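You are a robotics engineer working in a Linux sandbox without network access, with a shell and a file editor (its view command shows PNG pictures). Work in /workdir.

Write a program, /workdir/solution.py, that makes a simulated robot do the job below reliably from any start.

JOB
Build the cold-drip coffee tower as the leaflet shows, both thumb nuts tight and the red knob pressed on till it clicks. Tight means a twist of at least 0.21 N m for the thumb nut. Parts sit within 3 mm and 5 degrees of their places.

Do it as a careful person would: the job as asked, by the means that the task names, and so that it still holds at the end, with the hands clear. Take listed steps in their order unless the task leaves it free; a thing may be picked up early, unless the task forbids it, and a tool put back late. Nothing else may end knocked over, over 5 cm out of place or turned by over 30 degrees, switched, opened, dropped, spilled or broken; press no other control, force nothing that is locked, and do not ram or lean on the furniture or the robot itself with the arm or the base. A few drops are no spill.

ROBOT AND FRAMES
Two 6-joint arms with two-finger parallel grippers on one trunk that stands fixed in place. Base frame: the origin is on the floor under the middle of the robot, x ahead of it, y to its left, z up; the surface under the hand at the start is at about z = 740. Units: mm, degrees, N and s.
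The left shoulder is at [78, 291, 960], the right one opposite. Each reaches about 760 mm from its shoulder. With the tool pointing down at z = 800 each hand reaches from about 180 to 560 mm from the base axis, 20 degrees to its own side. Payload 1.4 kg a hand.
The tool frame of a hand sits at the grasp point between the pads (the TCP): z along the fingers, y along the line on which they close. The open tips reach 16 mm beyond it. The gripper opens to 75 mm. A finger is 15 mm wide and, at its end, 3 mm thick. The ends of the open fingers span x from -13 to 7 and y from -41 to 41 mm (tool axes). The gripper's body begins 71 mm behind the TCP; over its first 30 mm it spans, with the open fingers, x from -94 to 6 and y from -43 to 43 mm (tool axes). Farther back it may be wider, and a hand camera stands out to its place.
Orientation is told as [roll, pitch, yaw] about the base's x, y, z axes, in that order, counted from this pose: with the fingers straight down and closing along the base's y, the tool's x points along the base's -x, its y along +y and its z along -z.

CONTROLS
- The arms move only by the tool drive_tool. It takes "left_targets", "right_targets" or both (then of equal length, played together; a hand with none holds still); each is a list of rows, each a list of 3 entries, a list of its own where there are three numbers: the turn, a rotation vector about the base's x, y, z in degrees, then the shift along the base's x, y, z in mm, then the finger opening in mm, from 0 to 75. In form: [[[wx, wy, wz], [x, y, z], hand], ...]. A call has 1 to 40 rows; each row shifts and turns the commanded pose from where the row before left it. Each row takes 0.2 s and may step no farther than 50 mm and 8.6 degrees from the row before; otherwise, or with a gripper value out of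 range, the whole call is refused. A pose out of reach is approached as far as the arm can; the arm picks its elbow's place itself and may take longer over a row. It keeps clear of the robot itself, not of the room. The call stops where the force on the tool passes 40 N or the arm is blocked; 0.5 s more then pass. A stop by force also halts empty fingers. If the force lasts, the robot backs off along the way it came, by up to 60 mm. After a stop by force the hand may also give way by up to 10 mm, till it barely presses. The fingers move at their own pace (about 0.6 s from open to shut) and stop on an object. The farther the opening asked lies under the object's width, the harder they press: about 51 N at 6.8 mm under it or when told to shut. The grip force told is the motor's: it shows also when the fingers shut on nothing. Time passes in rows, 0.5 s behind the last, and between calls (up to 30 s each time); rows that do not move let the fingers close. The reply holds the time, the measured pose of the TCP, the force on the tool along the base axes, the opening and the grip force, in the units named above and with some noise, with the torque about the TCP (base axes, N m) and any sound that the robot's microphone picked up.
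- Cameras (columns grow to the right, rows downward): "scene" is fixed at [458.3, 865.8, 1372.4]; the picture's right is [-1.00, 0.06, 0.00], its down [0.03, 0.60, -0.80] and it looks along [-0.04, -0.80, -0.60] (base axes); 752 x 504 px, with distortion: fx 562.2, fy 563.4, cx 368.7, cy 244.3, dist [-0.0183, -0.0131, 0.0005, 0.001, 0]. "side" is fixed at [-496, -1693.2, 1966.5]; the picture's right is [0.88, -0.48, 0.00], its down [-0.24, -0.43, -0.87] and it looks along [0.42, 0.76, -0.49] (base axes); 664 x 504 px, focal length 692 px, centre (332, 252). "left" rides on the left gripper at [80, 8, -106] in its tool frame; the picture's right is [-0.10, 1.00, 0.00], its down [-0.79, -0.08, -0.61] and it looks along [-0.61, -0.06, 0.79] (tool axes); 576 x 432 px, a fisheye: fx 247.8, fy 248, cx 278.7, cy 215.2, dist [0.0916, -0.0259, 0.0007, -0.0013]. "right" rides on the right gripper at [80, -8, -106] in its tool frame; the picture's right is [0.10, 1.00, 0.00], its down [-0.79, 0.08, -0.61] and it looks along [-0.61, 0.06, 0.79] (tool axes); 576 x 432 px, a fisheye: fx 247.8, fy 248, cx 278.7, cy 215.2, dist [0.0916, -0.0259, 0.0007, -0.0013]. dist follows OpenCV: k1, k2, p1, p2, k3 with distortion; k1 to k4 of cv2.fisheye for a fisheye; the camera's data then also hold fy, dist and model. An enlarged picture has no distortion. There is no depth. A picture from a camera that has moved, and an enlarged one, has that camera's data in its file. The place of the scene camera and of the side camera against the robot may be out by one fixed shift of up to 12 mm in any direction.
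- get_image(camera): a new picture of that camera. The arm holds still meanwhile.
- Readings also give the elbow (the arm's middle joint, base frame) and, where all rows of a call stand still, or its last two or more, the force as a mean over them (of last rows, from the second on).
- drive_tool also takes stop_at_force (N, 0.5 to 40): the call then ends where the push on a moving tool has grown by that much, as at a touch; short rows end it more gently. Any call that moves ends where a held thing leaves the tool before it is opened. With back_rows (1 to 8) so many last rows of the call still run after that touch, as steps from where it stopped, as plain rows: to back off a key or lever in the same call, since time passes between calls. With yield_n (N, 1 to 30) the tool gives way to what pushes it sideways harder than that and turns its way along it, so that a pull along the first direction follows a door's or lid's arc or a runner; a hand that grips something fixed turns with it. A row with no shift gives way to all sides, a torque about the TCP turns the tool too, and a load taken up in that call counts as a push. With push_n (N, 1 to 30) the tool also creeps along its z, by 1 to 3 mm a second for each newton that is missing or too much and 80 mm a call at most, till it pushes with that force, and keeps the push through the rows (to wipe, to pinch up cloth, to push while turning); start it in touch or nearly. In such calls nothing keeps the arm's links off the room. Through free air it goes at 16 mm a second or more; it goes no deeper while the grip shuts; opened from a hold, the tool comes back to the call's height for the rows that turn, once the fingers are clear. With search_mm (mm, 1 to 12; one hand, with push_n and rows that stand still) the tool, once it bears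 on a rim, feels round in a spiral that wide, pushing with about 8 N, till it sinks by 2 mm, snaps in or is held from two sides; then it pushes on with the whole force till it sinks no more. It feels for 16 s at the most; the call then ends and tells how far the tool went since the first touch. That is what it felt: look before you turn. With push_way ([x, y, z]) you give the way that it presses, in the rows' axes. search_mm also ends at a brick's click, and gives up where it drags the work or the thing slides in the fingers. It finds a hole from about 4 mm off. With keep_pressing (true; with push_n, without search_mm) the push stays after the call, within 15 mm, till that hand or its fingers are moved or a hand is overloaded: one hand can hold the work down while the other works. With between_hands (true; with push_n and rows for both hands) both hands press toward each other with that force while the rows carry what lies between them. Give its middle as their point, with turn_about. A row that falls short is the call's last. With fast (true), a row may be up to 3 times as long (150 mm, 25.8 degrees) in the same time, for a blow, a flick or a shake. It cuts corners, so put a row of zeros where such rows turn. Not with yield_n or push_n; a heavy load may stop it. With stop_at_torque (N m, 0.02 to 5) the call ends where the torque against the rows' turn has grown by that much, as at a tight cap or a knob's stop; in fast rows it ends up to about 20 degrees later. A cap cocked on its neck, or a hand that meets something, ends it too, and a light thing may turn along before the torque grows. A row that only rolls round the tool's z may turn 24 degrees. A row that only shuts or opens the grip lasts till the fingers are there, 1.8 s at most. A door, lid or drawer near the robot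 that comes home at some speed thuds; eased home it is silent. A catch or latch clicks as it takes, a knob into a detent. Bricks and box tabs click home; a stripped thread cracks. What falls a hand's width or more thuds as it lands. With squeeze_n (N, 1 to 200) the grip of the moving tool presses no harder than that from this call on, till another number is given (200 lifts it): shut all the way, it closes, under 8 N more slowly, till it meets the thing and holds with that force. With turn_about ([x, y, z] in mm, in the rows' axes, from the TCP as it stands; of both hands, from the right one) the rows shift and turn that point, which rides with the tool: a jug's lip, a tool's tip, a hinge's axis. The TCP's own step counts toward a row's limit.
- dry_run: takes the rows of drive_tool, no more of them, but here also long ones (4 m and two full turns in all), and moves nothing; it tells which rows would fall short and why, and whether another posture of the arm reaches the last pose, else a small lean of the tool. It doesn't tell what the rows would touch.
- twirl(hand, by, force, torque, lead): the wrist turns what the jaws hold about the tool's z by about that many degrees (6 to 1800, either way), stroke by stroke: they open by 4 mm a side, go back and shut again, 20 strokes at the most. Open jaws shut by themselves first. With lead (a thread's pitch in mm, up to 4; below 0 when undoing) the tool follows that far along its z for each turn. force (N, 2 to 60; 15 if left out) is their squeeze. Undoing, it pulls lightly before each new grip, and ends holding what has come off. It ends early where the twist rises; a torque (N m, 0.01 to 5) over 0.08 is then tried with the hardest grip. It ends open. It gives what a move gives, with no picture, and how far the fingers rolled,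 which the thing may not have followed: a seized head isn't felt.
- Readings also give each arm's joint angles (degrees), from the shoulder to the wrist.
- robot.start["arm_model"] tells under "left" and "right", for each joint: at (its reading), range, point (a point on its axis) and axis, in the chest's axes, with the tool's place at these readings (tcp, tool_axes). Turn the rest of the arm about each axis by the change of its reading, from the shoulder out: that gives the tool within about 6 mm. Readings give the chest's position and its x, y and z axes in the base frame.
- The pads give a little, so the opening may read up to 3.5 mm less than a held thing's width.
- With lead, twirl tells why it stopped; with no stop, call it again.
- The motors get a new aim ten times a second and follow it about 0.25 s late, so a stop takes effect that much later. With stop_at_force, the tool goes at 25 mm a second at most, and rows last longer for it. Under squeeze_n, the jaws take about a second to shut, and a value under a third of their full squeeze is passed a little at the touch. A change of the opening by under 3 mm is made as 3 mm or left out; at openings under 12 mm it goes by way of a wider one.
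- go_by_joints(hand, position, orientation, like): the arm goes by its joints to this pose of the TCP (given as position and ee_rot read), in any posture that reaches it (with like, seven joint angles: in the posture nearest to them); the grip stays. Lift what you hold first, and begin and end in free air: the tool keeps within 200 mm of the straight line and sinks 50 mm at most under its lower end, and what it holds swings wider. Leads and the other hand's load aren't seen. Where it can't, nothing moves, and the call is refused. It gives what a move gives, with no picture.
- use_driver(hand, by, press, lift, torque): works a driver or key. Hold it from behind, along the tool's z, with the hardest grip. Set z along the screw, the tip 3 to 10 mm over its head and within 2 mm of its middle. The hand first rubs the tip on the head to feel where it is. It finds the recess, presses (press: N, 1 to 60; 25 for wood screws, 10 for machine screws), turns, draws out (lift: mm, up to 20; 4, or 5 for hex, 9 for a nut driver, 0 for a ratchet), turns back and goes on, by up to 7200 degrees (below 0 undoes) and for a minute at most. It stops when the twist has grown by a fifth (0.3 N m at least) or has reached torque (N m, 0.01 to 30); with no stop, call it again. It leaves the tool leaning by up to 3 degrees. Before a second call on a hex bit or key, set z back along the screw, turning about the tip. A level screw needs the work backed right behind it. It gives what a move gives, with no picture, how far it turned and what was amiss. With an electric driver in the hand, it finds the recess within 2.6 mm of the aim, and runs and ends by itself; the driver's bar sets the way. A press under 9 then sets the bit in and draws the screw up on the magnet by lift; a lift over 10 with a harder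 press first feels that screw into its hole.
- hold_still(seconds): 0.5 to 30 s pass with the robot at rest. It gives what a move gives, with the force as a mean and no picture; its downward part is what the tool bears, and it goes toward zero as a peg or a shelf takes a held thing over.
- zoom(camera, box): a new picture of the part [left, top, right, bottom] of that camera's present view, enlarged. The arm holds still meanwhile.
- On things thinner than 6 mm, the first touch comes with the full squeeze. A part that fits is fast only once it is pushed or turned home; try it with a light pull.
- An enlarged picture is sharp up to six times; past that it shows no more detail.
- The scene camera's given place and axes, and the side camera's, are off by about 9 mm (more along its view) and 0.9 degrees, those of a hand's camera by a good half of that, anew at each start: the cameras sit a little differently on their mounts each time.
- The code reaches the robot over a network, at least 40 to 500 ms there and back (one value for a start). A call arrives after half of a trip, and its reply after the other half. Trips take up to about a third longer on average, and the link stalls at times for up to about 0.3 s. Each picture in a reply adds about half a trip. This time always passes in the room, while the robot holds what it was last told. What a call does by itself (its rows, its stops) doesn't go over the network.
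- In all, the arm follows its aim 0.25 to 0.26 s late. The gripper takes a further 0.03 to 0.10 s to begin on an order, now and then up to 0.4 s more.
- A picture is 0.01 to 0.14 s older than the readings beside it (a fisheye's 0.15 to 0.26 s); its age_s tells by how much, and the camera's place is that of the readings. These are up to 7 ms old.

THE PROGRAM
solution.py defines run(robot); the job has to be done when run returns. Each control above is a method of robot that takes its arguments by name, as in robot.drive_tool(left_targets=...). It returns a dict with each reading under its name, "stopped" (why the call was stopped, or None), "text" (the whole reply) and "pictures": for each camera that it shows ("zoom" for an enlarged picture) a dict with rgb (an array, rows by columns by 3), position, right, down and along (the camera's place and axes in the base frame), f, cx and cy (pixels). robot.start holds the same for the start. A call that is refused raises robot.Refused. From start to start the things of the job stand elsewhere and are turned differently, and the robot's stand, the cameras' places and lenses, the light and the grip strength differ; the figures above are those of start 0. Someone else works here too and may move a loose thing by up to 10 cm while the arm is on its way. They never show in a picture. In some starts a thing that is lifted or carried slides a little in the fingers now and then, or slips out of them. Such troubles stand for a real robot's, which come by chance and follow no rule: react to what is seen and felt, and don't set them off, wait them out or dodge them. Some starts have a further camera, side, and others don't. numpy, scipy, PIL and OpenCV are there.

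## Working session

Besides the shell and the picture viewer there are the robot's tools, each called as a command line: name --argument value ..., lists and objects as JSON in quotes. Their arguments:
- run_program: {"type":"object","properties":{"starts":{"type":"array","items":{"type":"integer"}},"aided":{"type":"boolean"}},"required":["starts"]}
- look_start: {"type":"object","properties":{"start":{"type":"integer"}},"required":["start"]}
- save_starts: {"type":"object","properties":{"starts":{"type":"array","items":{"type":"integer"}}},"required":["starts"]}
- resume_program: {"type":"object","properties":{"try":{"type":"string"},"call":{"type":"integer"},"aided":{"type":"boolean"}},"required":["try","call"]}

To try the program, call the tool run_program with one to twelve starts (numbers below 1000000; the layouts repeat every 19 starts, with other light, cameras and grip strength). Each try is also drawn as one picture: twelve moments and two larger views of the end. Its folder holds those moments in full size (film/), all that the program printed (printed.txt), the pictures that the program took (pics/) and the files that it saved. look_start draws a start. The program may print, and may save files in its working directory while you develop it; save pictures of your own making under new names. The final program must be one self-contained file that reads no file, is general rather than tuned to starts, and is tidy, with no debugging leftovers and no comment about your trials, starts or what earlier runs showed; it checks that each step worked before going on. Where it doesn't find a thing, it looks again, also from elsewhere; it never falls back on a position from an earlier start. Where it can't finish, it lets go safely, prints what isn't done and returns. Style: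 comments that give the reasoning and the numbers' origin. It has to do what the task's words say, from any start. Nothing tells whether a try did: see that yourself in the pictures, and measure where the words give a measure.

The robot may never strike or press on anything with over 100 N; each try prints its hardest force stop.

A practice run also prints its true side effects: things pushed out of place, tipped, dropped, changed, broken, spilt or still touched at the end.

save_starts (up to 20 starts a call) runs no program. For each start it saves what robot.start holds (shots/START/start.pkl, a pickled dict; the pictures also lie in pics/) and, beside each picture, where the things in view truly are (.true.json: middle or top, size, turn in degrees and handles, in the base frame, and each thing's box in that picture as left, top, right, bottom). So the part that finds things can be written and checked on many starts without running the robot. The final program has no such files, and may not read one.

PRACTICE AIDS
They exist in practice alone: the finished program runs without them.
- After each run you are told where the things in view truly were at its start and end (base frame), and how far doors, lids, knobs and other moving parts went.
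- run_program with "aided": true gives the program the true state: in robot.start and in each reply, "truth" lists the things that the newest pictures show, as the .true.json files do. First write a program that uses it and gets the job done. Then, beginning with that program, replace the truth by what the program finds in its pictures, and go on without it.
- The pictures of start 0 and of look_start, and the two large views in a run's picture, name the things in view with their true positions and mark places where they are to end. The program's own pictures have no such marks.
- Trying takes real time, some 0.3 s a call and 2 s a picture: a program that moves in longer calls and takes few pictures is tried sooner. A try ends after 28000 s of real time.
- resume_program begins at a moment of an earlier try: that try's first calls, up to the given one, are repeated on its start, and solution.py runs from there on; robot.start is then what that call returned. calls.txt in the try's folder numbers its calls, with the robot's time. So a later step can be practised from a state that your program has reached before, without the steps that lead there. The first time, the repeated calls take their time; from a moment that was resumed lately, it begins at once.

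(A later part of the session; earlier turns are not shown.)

View /workdir/pics/m.png

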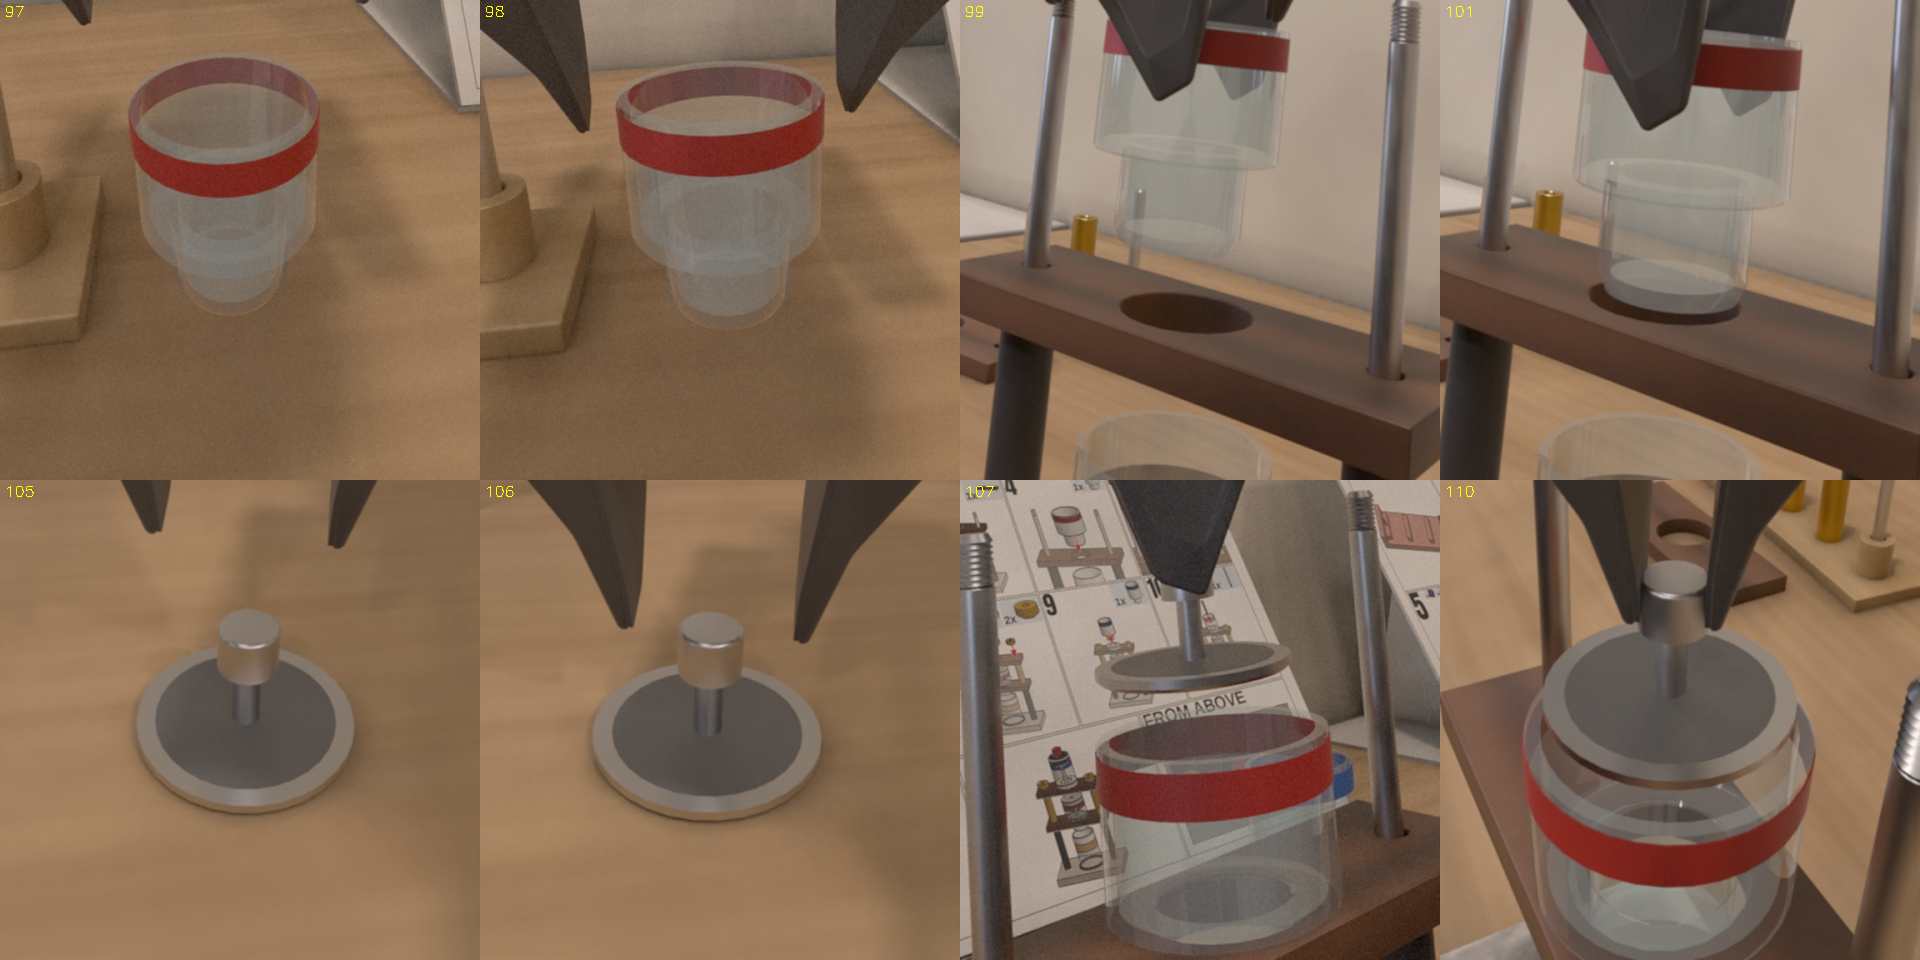

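```bash
cd /workdir; wc -l dev/src/*.py; ls dev runs
```

```text
    18 dev/src/00_head.py
   180 dev/src/10_geometry.py
   165 dev/src/20_shapes.py
   163 dev/src/30_chain.py
   173 dev/src/40_vision.py
   157 dev/src/45_search.py
   132 dev/src/50_arm.py
   248 dev/src/60_room.py
   159 dev/src/65_survey.py
   227 dev/src/70_plan.py
   262 dev/src/75_hands.py
   185 dev/src/80_tower.py
  2069 total
dev:
__pycache__
build.py
c0.py
cal0.pkl
d1.py
d2.py
dim8.py
dims.py
dims2.py
dims3.py
dims4.py
dims5.py
dims6.py
dims7.py
ed.py
f1.py
ft.py
g1.py
hooks.py
k0.py
lay0.pkl
lay1.pkl
lay10.pkl
lay11.pkl
lay12.pkl
lay13.pkl
lay14.pkl
lay15.pkl
lay16.pkl
lay17.pkl
lay18.pkl
lay2.pkl
lay3.pkl
lay4.pkl
lay5.pkl
lay6.pkl
lay7.pkl
lay8.pkl
lay9.pkl
lg.sh
lib.py
m1.py
m2.py
m3.py
m4.py
mock.py
mont.py
o1.py
o2.py
o3.py
p1.py
p2.py
p3.py
p4.py
p5.py
rp.py
sol_steps.py
src
sv.py
t1.py
v0.py

runs:
002_start0
003_start0
004_start0
005_start0
006_start0
007_start0
008_start0
009_start0
009_start1
010_start0
010_start2
011_start0
011_start2
012_start0
012_start10
012_start13
012_start16
012_start17
012_start3
012_start5
012_start7
013_start0
014_start1
014_start11
014_start12
014_start14
014_start15
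014_start18
014_start2
014_start4
014_start6
014_start8
014_start9
015_start0
015_start10
016_start0
016_start10
016_start3
017_start0
017_start10
017_start3
018_start0
018_start10
018_start3
019_start10
020_start10
```

```bash
cd /workdir; cat dev/src/00_head.py dev/src/10_geometry.py dev/src/20_shapes.py dev/src/30_chain.py
```

```text
"""Build the cold-drip coffee tower in the order of its leaflet."""
import collections
import functools
import itertools

import cv2
import numpy as np
from scipy.sparse.csgraph import dijkstra
from scipy.spatial import ConvexHull
from scipy.spatial.distance import cdist

TABLE = 740.0       # height of the work top, from the task
OPEN = 75.0         # the gripper's widest opening


class Trouble(Exception):
    """A step did not work out."""


# ---------------------------------------------------------------------------
# Geometry. Poses are 4 x 4 matrices; lengths are in mm and angles in degrees.
# ---------------------------------------------------------------------------

def rot(vector):
    return cv2.Rodrigues(np.radians(np.asarray(vector, float)))[0]


def rotvec(R):
    sine = np.array([R[2, 1] - R[1, 2], R[0, 2] - R[2, 0], R[1, 0] - R[0, 1]]) / 2
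    size, cosine = np.linalg.norm(sine), (np.trace(R) - 1) / 2
    if size < 1e-4 and cosine < 0:
        return np.degrees(cv2.Rodrigues(np.ascontiguousarray(R))[0].ravel())
    return np.degrees(sine * (np.arctan2(size, cosine) / size if size > 1e-12 else 1))


def frame(*axes):
    """The rotation nearest to three rounded axes."""
    left, _, right = np.linalg.svd(np.array(axes, float).T)
    return left @ right


def pose(place=(0, 0, 0), R=None):
    T = np.eye(4)
    T[:3, 3] = place
    if R is not None:
        T[:3, :3] = R
    return T


def upright(x, y, yaw=0, z=TABLE):
    return pose((x, y, z), rot((0, 0, yaw)))


def inverse(T):
    return pose(-T[:3, :3].T @ T[:3, 3], T[:3, :3].T)


def carry(T, points):
    return np.asarray(points, float) @ T[:3, :3].T + T[:3, 3]


def nudged(T, twist):
    """T shifted and turned by six numbers given in its own axes."""
    return T @ pose(twist[:3], rot(twist[3:]))


def twist_between(A, B):
    D = inverse(A) @ B
    return np.r_[D[:3, 3], rotvec(D[:3, :3])]


def shifted(T, shift):
    return pose(T[:3, 3] + shift, T[:3, :3])


def raised(T, height):
    return shifted(T, (0, 0, height))


def gap(A, B):
    """Distance and angle between two poses."""
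    twist = twist_between(A, B)
    return np.linalg.norm(twist[:3]), np.linalg.norm(twist[3:])


def between(A, B, step, turn):
    """Evenly spaced poses after A up to B, at most step mm and turn degrees apart."""
    count = int(max(1, *np.ceil(np.divide(gap(A, B), (step, turn)))))
    return [nudged(A, twist_between(A, B) * (i + 1) / count) for i in range(count)]


def unit(vector):
    return np.asarray(vector, float) / np.linalg.norm(vector)


def yaw_of(T):
    return np.degrees(np.arctan2(T[1, 0], T[0, 0]))


def lean_of(T):
    return np.degrees(np.arccos(np.clip(T[2, 2], -1, 1)))


def wrapped(angle, period=360):
    return (angle + period / 2) % period - period / 2


DOWN = np.diag([-1.0, 1.0, -1.0])       # the tool's axes at roll = pitch = yaw = 0


def attitude(heading, tilt):
    """Tool axes with level jaws, the fingers tilted from straight down toward the heading."""
    return rot((0, 0, heading)) @ rot((0, -tilt, 0)) @ DOWN


def rectangle(x0, x1, y0, y1, *heights):
    return [(x, y, z) for z in heights for x, y in ((x0, y0), (x1, y0), (x1, y1), (x0, y1))]


def ring(radius, z, x=0.0, count=12):
    angle = np.arange(count) * 2 * np.pi / count
    return np.c_[x + radius * np.cos(angle), radius * np.sin(angle), np.full(count, float(z))]


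def slab_distance(size, T, points):
    """How far points (x, y) lie outside a level rectangle at the pose T."""
    local = np.abs((points - T[:2, 3]) @ T[:2, :2])
    return np.linalg.norm(np.maximum(local - np.divide(size[:2], 2), 0), axis=-1)


class Hull:
    """A convex solid, kept as its bounding planes."""

    def __init__(self, corners):
        self.hull = ConvexHull(corners)
        self.planes = np.unique(self.hull.equations.round(5), axis=0)

    def skin(self, step):
        """Its corners, and points about step mm apart on the edges of its triangles."""
        corners = self.hull.points
        points = list(corners[self.hull.vertices])
        for i, j in {tuple(sorted(pair)) for face in self.hull.simplices for pair in itertools.combinations(face, 2)}:
            for point in np.linspace(corners[i], corners[j], int(np.linalg.norm(corners[i] - corners[j]) / step) + 2):
                if cdist([point], points).min() > 0.7 * step:
                    points.append(point)
        return np.array(points)

    def distance(self, points):
        """Negative inside; never more than the true distance outside."""
        return (points @ self.planes[:, :3].T + self.planes[:, 3]).max(axis=-1)

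    def hides(self, points, eye, swell):
        """Which sight lines from the points to the eye pass through the swollen solid."""
        start = points @ self.planes[:, :3].T + self.planes[:, 3] - swell
        slope = (eye - points) @ self.planes[:, :3].T
        slope[np.abs(slope) < 1e-9] = 1e-9
        enter = np.where(slope < 0, -start / slope, 0).max(axis=1)
        leave = np.where(slope > 0, -start / slope, 1).min(axis=1)
        return np.maximum(enter, 0) < np.minimum(leave, 1)


class Tube:
    """An upright hollow cylinder on the x axis of its part."""

    def __init__(self, bore, radius, z0, z1, x=0.0):
        self.bore, self.radius, self.z0, self.z1, self.x = bore, radius, z0, z1, x

    def hides(self, points, eye, swell):
        way = eye - points
        way[np.abs(way) < 1e-9] = 1e-9
        ends = (np.array([[self.z0 - swell], [self.z1 + swell]]) - points[:, 2]) / way[:, 2]
        first, last = np.maximum(ends.min(axis=0), 0), np.minimum(ends.max(axis=0), 1)
        start, way = points[:, :2] - (self.x, 0), way[:, :2]
        nearest = np.clip(-(start * way).sum(axis=1) / (way * way).sum(axis=1), first, last)
        reach = [np.linalg.norm(start + t[:, None] * way, axis=1) for t in (nearest, first, last)]
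        return ((first < last) & (reach[0] < self.radius + swell)
                & (np.maximum(reach[1], reach[2]) > self.bore - swell))

    def outline(self, eye):
        """The two lines along which the wall turns away from the eye."""
        across = eye[:2] - (self.x, 0)
        distance = np.linalg.norm(across)
        if self.z1 - self.z0 < 5 or distance < self.radius + 1:
            return []
        angles = np.arctan2(across[1], across[0]) + np.arccos(self.radius / distance) * np.array([1, -1])
        feet = np.c_[self.x + self.radius * np.cos(angles), self.radius * np.sin(angles)]
        return [((*foot, self.z0 + 1), (*foot, self.z1 - 1)) for foot in feet]

    def balls(self):
        """Rows of x, y, z and radius that stand for the solid in clearance checks."""
        if self.radius < 10:
            heights = np.linspace(self.z0 + 2, self.z1 - 2, int((self.z1 - self.z0) / 6) + 2)
            return np.array([(self.x, 0, z, self.radius) for z in heights])
        heights = np.linspace(self.z0, self.z1, int((self.z1 - self.z0) / 10) + 2)
        points = [ring(self.radius, z, self.x, int(self.radius * 0.8)) for z in heights]
        points += [ring(r, self.z1, self.x, int(r * 0.7) + 1) for r in np.arange(self.radius - 9, self.bore, -9)]
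        return np.pad(np.vstack(points), ((0, 0), (0, 1)))


# ---------------------------------------------------------------------------
# The things of the job. Sizes were measured in close-up pictures; each part's
# origin is the middle of its foot.
# ---------------------------------------------------------------------------

class Shape:
    """What a part looks like (circles, lines), what it hides (solids) and the room it takes."""

    def __init__(self, tubes=(), circles=(), lines=(), slab=None, rounding=0, feet=0, glass=()):
        self.tubes = [Tube(*tube) for tube in tubes]
        self.circles, self.lines, self.solids = list(circles), list(lines), list(self.tubes)
        self.slab, self.rounding = slab, rounding
        balls = [tube.balls() for tube in self.tubes + [Tube(*tube) for tube in glass]]
        if slab:
            x, y, z = np.divide(slab, (2, 2, 1)) - rounding
            self.corners = np.array(rectangle(-x, x, -y, y, feet + rounding, z))
            self.solids.append(Hull(self.corners))
            balls.append([(u, v, slab[2] - 2, 2) for u in np.linspace(2 - slab[0] / 2, slab[0] / 2 - 2, slab[0] // 10)
                          for v in np.linspace(2 - slab[1] / 2, slab[1] / 2 - 2, slab[1] // 10 + 1)])
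        self.balls = np.vstack(balls) if balls else np.zeros((0, 4))
        self.height = max([tube[3] for tube in (*tubes, *glass)] + [slab[2] if slab else 0])
        self.radius = max(np.hypot(self.balls[:, 0], self.balls[:, 1]) + self.balls[:, 3], default=0)
        self.extent = np.hypot(self.radius, self.height / 2) + 2

    def slab_lines(self, eye):
        """A sharp slab shows all its level edges; a rounded one only its outline."""
        for i in range(8 if self.slab else 0):
            a, b = self.corners[i], self.corners[i // 4 * 4 + (i + 1) % 4]
            outward = unit(np.cross(b - a, eye - a))
            sides = (self.corners - a) @ outward
            if not self.rounding or min(sides.max(), -sides.min()) < 1e-6:
                yield np.array([a, b]) - np.sign(sides.sum()) * self.rounding * outward

    def edges(self, eye, step):
        """Points about step mm apart on the edges that the eye sees, and their directions."""
        points, ways = [], []
        for radius, z, *x in self.circles:
            count = int(max(10, 2 * np.pi * radius / step))
            points.append(ring(radius, z, *x, count=count))
            ways.append(np.cross((0, 0, 1), ring(1, 0, count=count)))
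        for a, b in [*self.lines, *self.slab_lines(eye), *(line for tube in self.tubes for line in tube.outline(eye))]:
            way = np.subtract(b, a)
            count = int(max(2, np.linalg.norm(way) / step))
            points.append(a + np.outer((np.arange(count) + 0.5) / count, way))
            ways.append(np.tile(unit(way), (count, 1)))
        points, ways = np.vstack(points), np.vstack(ways)
        seen = ~self.hides(points, eye, -0.15)
        return points[seen], ways[seen]

    def hides(self, points, eye, swell):
        hidden = np.zeros(len(points), bool)
        for solid in self.solids:
            hidden |= solid.hides(points, eye, swell)
        return hidden


def cap(spigot, bore):
    """A 56 mm flange on a 7 mm spigot, with 1 mm chamfers: shower disc, collar and lid."""
    return Shape(tubes=[(bore, 28, 7, 16), (bore + 1, 27, 16, 17), (bore, spigot, 0, 7)],
                 circles=[(28, 7), (28, 16), (27, 17), (bore + 1, 17), (bore, 16), (spigot, 0.7)])


def vessel(neck, shoulder, height, band, circles=()):
    """Clear glass shows faintly and hides nothing; the cameras go mostly by its coloured band."""
    radius, low, high = band
    return Shape(tubes=[(radius - 0.1, radius, low + 0.8, high - 0.8)], circles=[(radius, low), (radius, high), *circles],
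                 glass=[(neck - 3, neck, 0, shoulder), (25, 28, shoulder, height)])


def spacer(height):
    return Shape(tubes=[(4.5, 9, 0, height)], circles=[(9, 0.3), (9, height - 0.3), (4.9, height - 0.4)])


SLAB, ROD, ROD_TOP = 17.5, 62, 223.5    # the base: its slab's top, rods from the middle, their top
LEAFLET_TOP = (170, 243)            # an A3 sheet leans back this far and stands this high
RACK_SLOTS = {"valve": 100, "short 1": 50, "short 2": 0, "long 1": -50, "long 2": -100}

# Polished rods mirror their surroundings at the very edge, so 8 mm ones look 7.6 mm thick.
SHAPES = {
    "base": Shape(slab=(170, 100, SLAB), rounding=2.5, feet=1.5,
                  tubes=[(29.6, 32.5, SLAB - 1, SLAB + 3.5)] + [(0, 3.8, SLAB, ROD_TOP - 1, x) for x in (-ROD, ROD)],
                  circles=[(radius, SLAB + z) for radius in (29.6, 32.5) for z in (0, 3.8)]
                  + [(2.8, ROD_TOP, x) for x in (-ROD, ROD)]),
    "shelf": Shape(slab=(160, 56, 12), circles=[(19.7, 12), (4.4, 12, -ROD), (4.4, 12, ROD)]),
    "long": spacer(100),
    "short": spacer(70),
    "carafe": vessel(28, 5, 74, (28.1, 39, 57.5), [(28, 74), (25.5, 74), (25.5, 3.5)]),
    "cup": vessel(19.2, 26, 66, (28.4, 54, 64)),
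    "reservoir": vessel(14.4, 24, 78, (28.4, 64, 76)),
    "mesh": Shape(tubes=[(0, 24, 0, 3), (0, 3, 3, 18), (0, 6.5, 18, 27.5)],
                  circles=[(24, 0.2), (24, 3), (20, 3), (6.5, 18), (6, 28)]),
    "disc": cap(24.4, 3),
    "collar": cap(19.2, 15),
    "lid": cap(24.4, 4.6),
    "nut": Shape(tubes=[(4.5, 14, 4, 14), (4.5, 8.6, 0, 4)], circles=[(14, 14), (14, 4), (4.5, 14), (8.6, 0)]),
    "valve": Shape(tubes=[(0, 3.8, 0, 97)], circles=[(2.8, 98)]),
    "knob": Shape(tubes=[(0, 12, 0, 13), (0, 11, 13, 14)], circles=[(12, 0), (12, 13), (11, 14)]),
    "rack": Shape(slab=(250, 64, 10), tubes=[(5, 11, 10, 35, RACK_SLOTS["valve"])],
                  circles=[(11, 35, RACK_SLOTS["valve"])]),
    "leaflet": Shape(lines=[((0, y, 2), (LEAFLET_TOP[0], y, LEAFLET_TOP[1])) for y in (-210, 210)]),
}

# The leaflet's order, with each part's place on the base: x along the rods' line and the height of its
# foot. Its gates are the things that it has to pass, with the height at which the foot meets each.
Step = collections.namedtuple("Step", "x foot gates")
RODS = [("base", ROD_TOP)]
STEPS = {
    "long 2": Step(ROD, SLAB, RODS),
    "long 1": Step(-ROD, SLAB, RODS),
    "carafe": Step(0, SLAB, [("base", 125), ("base", 21.5)]),       # at 125 the hand comes between the rods
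    "shelf 1": Step(0, 117.5, RODS),
    "cup": Step(0, 103.5, [("shelf 1", 129.5)]),
    "mesh": Step(0, 132.5, [("cup", 169.5)]),
    "short 2": Step(ROD, 129.5, RODS),
    "short 1": Step(-ROD, 129.5, RODS),
    "disc": Step(0, 162.5, [("cup", 169.5)]),
    "shelf 2": Step(0, 199.5, RODS),
    "collar": Step(0, 204.5, [("shelf 2", 211.5)]),
    "nut 1": Step(ROD, 211.5, RODS),
    "nut 2": Step(-ROD, 211.5, RODS),
    "reservoir": Step(0, 197.5, [("collar", 221.5)]),
    "valve": Step(0, 201.5, [("reservoir", 275.5), ("reservoir", 224.5)]),
    "lid": Step(0, 268.5, [("valve", 299.5), ("reservoir", 275.5)]),
    "knob": Step(0, 291.5, [("valve", 299.5)]),
}

# A finger's outline as its own camera sees it, in tool axes with y counted outward from the pad.
FINGER_OUTLINE = [(-48.5, 2.2, -32), (-36.9, 1.3, -20), (-17.5, 0, 1.4), (-4.8, 0, 15.4),
                  (5.5, 0, 15.4), (5.9, 2.7, 16), (6, 7.6, -11.6), (6.1, 12.6, -24)]


def fingers_shape(opening):
    outlines = [(np.array(FINGER_OUTLINE) + (0, opening / 2, 0)) * (1, side, 1) for side in (1, -1)]
    return Shape(lines=[line for outline in outlines for line in itertools.pairwise(outline)])


# The hand in tool axes, from the task's figures and from pictures by the other hand.
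# A finger's rows give z, its back edge's x and its thickness; its front edge is at x = 6.
FINGER = [(16, -5, 3), (0, -19, 6), (-12, -31, 8), (-24, -43, 13), (-35, -57, 19), (-47, -92, 25), (-62, -95, 26)]
HOUSING = [Hull(rectangle(-95, 7, -46, 46, -57, -82)),
           Hull(np.vstack([ring(31, z, -44, 8) for z in (-80, -195)])),     # motors
           Hull(rectangle(-95, -70, -17, 17, -80, -107))]
CAMERA_MOUNT = [Hull(rectangle(-15, 75, -14, 14, -110, -124)), Hull(rectangle(70, 104, -24, 24, -98, -132))]
FINGER_HULLS = {side: [Hull([corner for z, back, thick in rows
                             for corner in rectangle(back, 6, 0, side * thick, z)])
                       for rows in (FINGER[:3], FINGER[2:5], FINGER[4:])] for side in (1, -1)}


def hand_solids(opening, camera=True):
    """The hand's convex pieces, each with its shift along the tool's y."""
    return ([(hull, side * opening / 2) for side, hulls in FINGER_HULLS.items() for hull in hulls]
            + [(hull, 0) for hull in HOUSING + CAMERA_MOUNT * camera])


@functools.cache
def skin_of(hull):
    return np.pad(hull.skin(14), ((0, 0), (0, 1)))


def hand_balls(opening):
    """Points all over the hand, as balls without size."""
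    return np.vstack([skin_of(hull) + (0, y, 0, 0) for hull, y in hand_solids(opening)])



# ---------------------------------------------------------------------------
# Kinematics and the running estimate
# ---------------------------------------------------------------------------

class Chain:
    """Closed-form kinematics of one arm, set up from robot.start["arm_model"].

    Its six angles are: swivel about the vertical, three pitches (shoulder, elbow, wrist)
    and the wrist's sideways bend and roll. Each differs from a joint reading only by a
    sign and a constant.
    """

    def __init__(self, model, chest):
        joints = [0, 1, 3, 4, 5, 6]     # the third of the seven readings is a dummy
        points, axes = np.array(model["point"])[joints] + chest, np.array(model["axis"])[joints]
        tool = pose(np.add(model["tcp"], chest), frame(*model["tool_axes"]))
        wrist = points[5] + axes[5] * ((points[4] - points[5]) @ axes[5])   # the last two axes meet here
        self.foot = np.r_[points[0, :2], points[1, 2]]
        self.shoulder = np.linalg.norm(points[1] - self.foot)
        self.links = np.linalg.norm(np.diff([*points[1:4], wrist], axis=0), axis=1)
        self.wrist = carry(inverse(tool), wrist)
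        self.start = tool
        sense = np.sign([axes[0, 2], 1, 1, 1, axes[4] @ np.cross(axes[3], tool[:3, 2]), axes[5] @ tool[:3, 2]])
        ranges = np.array(model["range"])[joints] - np.array(model["at"])[joints, None]
        self.low, self.high = np.sort(self.angles(tool)[0][:, None] + sense[:, None] * ranges, axis=1).T

    def angles(self, T):
        """The angles for a tool pose, and by how many mm the arm could stretch farther."""
        wrist = carry(T, self.wrist) - self.foot
        swivel = np.degrees(np.arctan2(wrist[1], wrist[0]))
        R = rot((0, 0, -swivel)) @ T[:3, :3]
        pitch = np.arctan2(R[0, 2], R[2, 2]) % (2 * np.pi)
        upper, fore, last = self.links
        out = np.hypot(wrist[0], wrist[1]) - self.shoulder - last * np.sin(pitch)
        up = wrist[2] - last * np.cos(pitch)
        elbow = np.arccos(np.clip((out ** 2 + up ** 2 - upper ** 2 - fore ** 2) / (2 * upper * fore), -1, 1))
        shoulder = np.arctan2(out, up) - np.arctan2(fore * np.sin(elbow), upper + fore * np.cos(elbow))
        rest = [shoulder, elbow, pitch - shoulder - elbow, -np.arcsin(R[1, 2]), np.arctan2(R[1, 0], R[1, 1])]
        return np.r_[swivel, np.degrees(rest)], upper + fore - np.hypot(out, up)

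    def joints(self, angles):
        """The places of shoulder, elbow, wrist pitch joint and wrist centre."""
        swivel, pitches = np.radians(angles[0]), np.radians(np.cumsum(angles[1:4]))
        out = self.shoulder + np.cumsum(np.r_[0, self.links * np.sin(pitches)])
        up = np.cumsum(np.r_[0, self.links * np.cos(pitches)])
        return self.foot + np.c_[out * np.cos(swivel), out * np.sin(swivel), up]

    def tool(self, angles):
        R = (rot((0, 0, angles[0])) @ rot((0, angles[1:4].sum(), 0))
             @ rot((angles[4], 0, 0)) @ rot((0, 0, angles[5])))
        return pose(self.joints(angles)[3] - R @ self.wrist, R)

    def balls(self, angles):
        """Rows of x, y, z and radius that cover the links and the wrist's side motor."""
        shoulder, elbow, pitch, wrist = self.joints(angles)
        side = rot((0, 0, angles[0])) @ rot((0, angles[1:4].sum(), 0)) @ (-1, 0, 0)
        centres = [*np.linspace(shoulder, elbow, 5), *np.linspace(elbow, pitch, 6)[1:],
                   wrist + 55 * side, pitch + 40 * side, wrist]
        return np.c_[centres, [50, 40, 40, 40, 55, 45, 40, 40, 40, 45, 42, 35, 36]]


class Belief:
    """One Gaussian over every unknown: the errors of arms and cameras, and the parts' places."""

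    def __init__(self):
        self.mean, self.cov = np.zeros(0), np.zeros((0, 0))

    def add(self, sigma):
        slot = len(self.mean) + np.arange(len(sigma))
        self.mean, self.cov = np.pad(self.mean, (0, len(slot))), np.pad(self.cov, (0, len(slot)))
        self.loosen(slot, sigma)
        return slot

    def loosen(self, slot, sigma):
        self.cov[slot, slot] += np.square(sigma)

    def fade(self, slot, keep, sigma):
        """Keep only a share of what is known about these unknowns; sigma is their natural spread."""
        keep = np.broadcast_to(keep, len(slot))
        self.mean[slot] *= keep
        self.cov[slot] *= keep[:, None]
        self.cov[:, slot] *= keep
        self.loosen(slot, np.sqrt(1 - keep ** 2) * sigma)

    def slopes(self, function, slots):
        """How the pose function(mean) moves, in its own axes, with each unknown."""
        centre, slopes = function(self.mean), np.zeros((6, len(self.mean)))
        for i in slots:
            mean = self.mean.copy()
            mean[i] += 0.01
            slopes[:, i] = twist_between(centre, function(mean)) / 0.01
        return slopes

    def update(self, slopes, information, pull):
        """Kalman update with a measurement of a pose, in information form."""
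        cross = self.cov @ slopes.T
        gain = cross @ np.linalg.inv(np.eye(6) + information @ slopes @ cross)
        self.mean += gain @ pull
        self.cov -= gain @ information @ cross.T
        self.cov = (self.cov + self.cov.T) / 2


class Frame:
    """A pose under estimation: a nominal pose on a parent, corrected by six unknowns."""

    def __init__(self, belief):
        self.belief, self.slot = belief, belief.add(np.ones(6))
        self.parent = self.rest = None

    def put(self, parent, rest, sigma):
        self.parent, self.rest = parent, rest
        self.belief.fade(self.slot, 0.0, np.array(sigma))

    def relative(self, mean=None):
        return nudged(self.rest, (self.belief.mean if mean is None else mean)[self.slot])

    def pose(self, mean=None):
        return self.parent.pose(mean) @ self.relative(mean) if self.parent else self.relative(mean)

    def slots(self):
        return np.r_[self.slot, self.parent.slots()] if self.parent else self.slot


class Body(Frame):
    """A thing that rests on the table (no parent), in a hand or on the tower."""

    def __init__(self, belief, name):
        super().__init__(belief)
        self.name, self.kind = name, name.split()[0]
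        self.shape = SHAPES[self.kind]

    def balls(self, T=None):
        return np.c_[carry(self.pose() if T is None else T, self.shape.balls[:, :3]), self.shape.balls[:, 3]]

    def middle(self):
        return carry(self.pose(), (0, 0, self.shape.height / 2))

    def distance(self, points):
        """How far points of the table (x, y) lie outside its footprint."""
        return slab_distance(self.shape.slab or (0, 0), self.pose(), points) - (not self.shape.slab) * self.shape.radius

    def doubt(self, shift, turn=0.0):
        """The thing may have slid or turned on what it stands on."""
        self.belief.loosen(self.slot, np.array([shift, shift, 0, 0, 0, turn]))

    def doubt_grip(self, shift, turn):
        """The thing may have slid in the plane of the pads that hold it, or swung between them."""
        hand = inverse(self.relative())
        along, across, deep = hand[:3, :3].T
        swing = np.r_[np.cross(carry(hand, self.parent.grip.pad), np.radians(across)), across]
        for twist in (np.r_[shift * along, 0, 0, 0], np.r_[shift * deep, 0, 0, 0], turn * swing):
            self.belief.cov[np.ix_(self.slot, self.slot)] += np.outer(twist, twist)

    def bounds(self, margin):
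        """Points round the thing, for a camera to frame."""
        heights = (-margin, self.shape.height + margin)
        if self.shape.slab:
            x, y = np.divide(self.shape.slab[:2], 2) + margin
            return carry(self.pose(), rectangle(-x, x, -y, y, *heights))
        return carry(self.pose(), np.vstack([ring(self.shape.radius + margin, z) for z in heights]))
```

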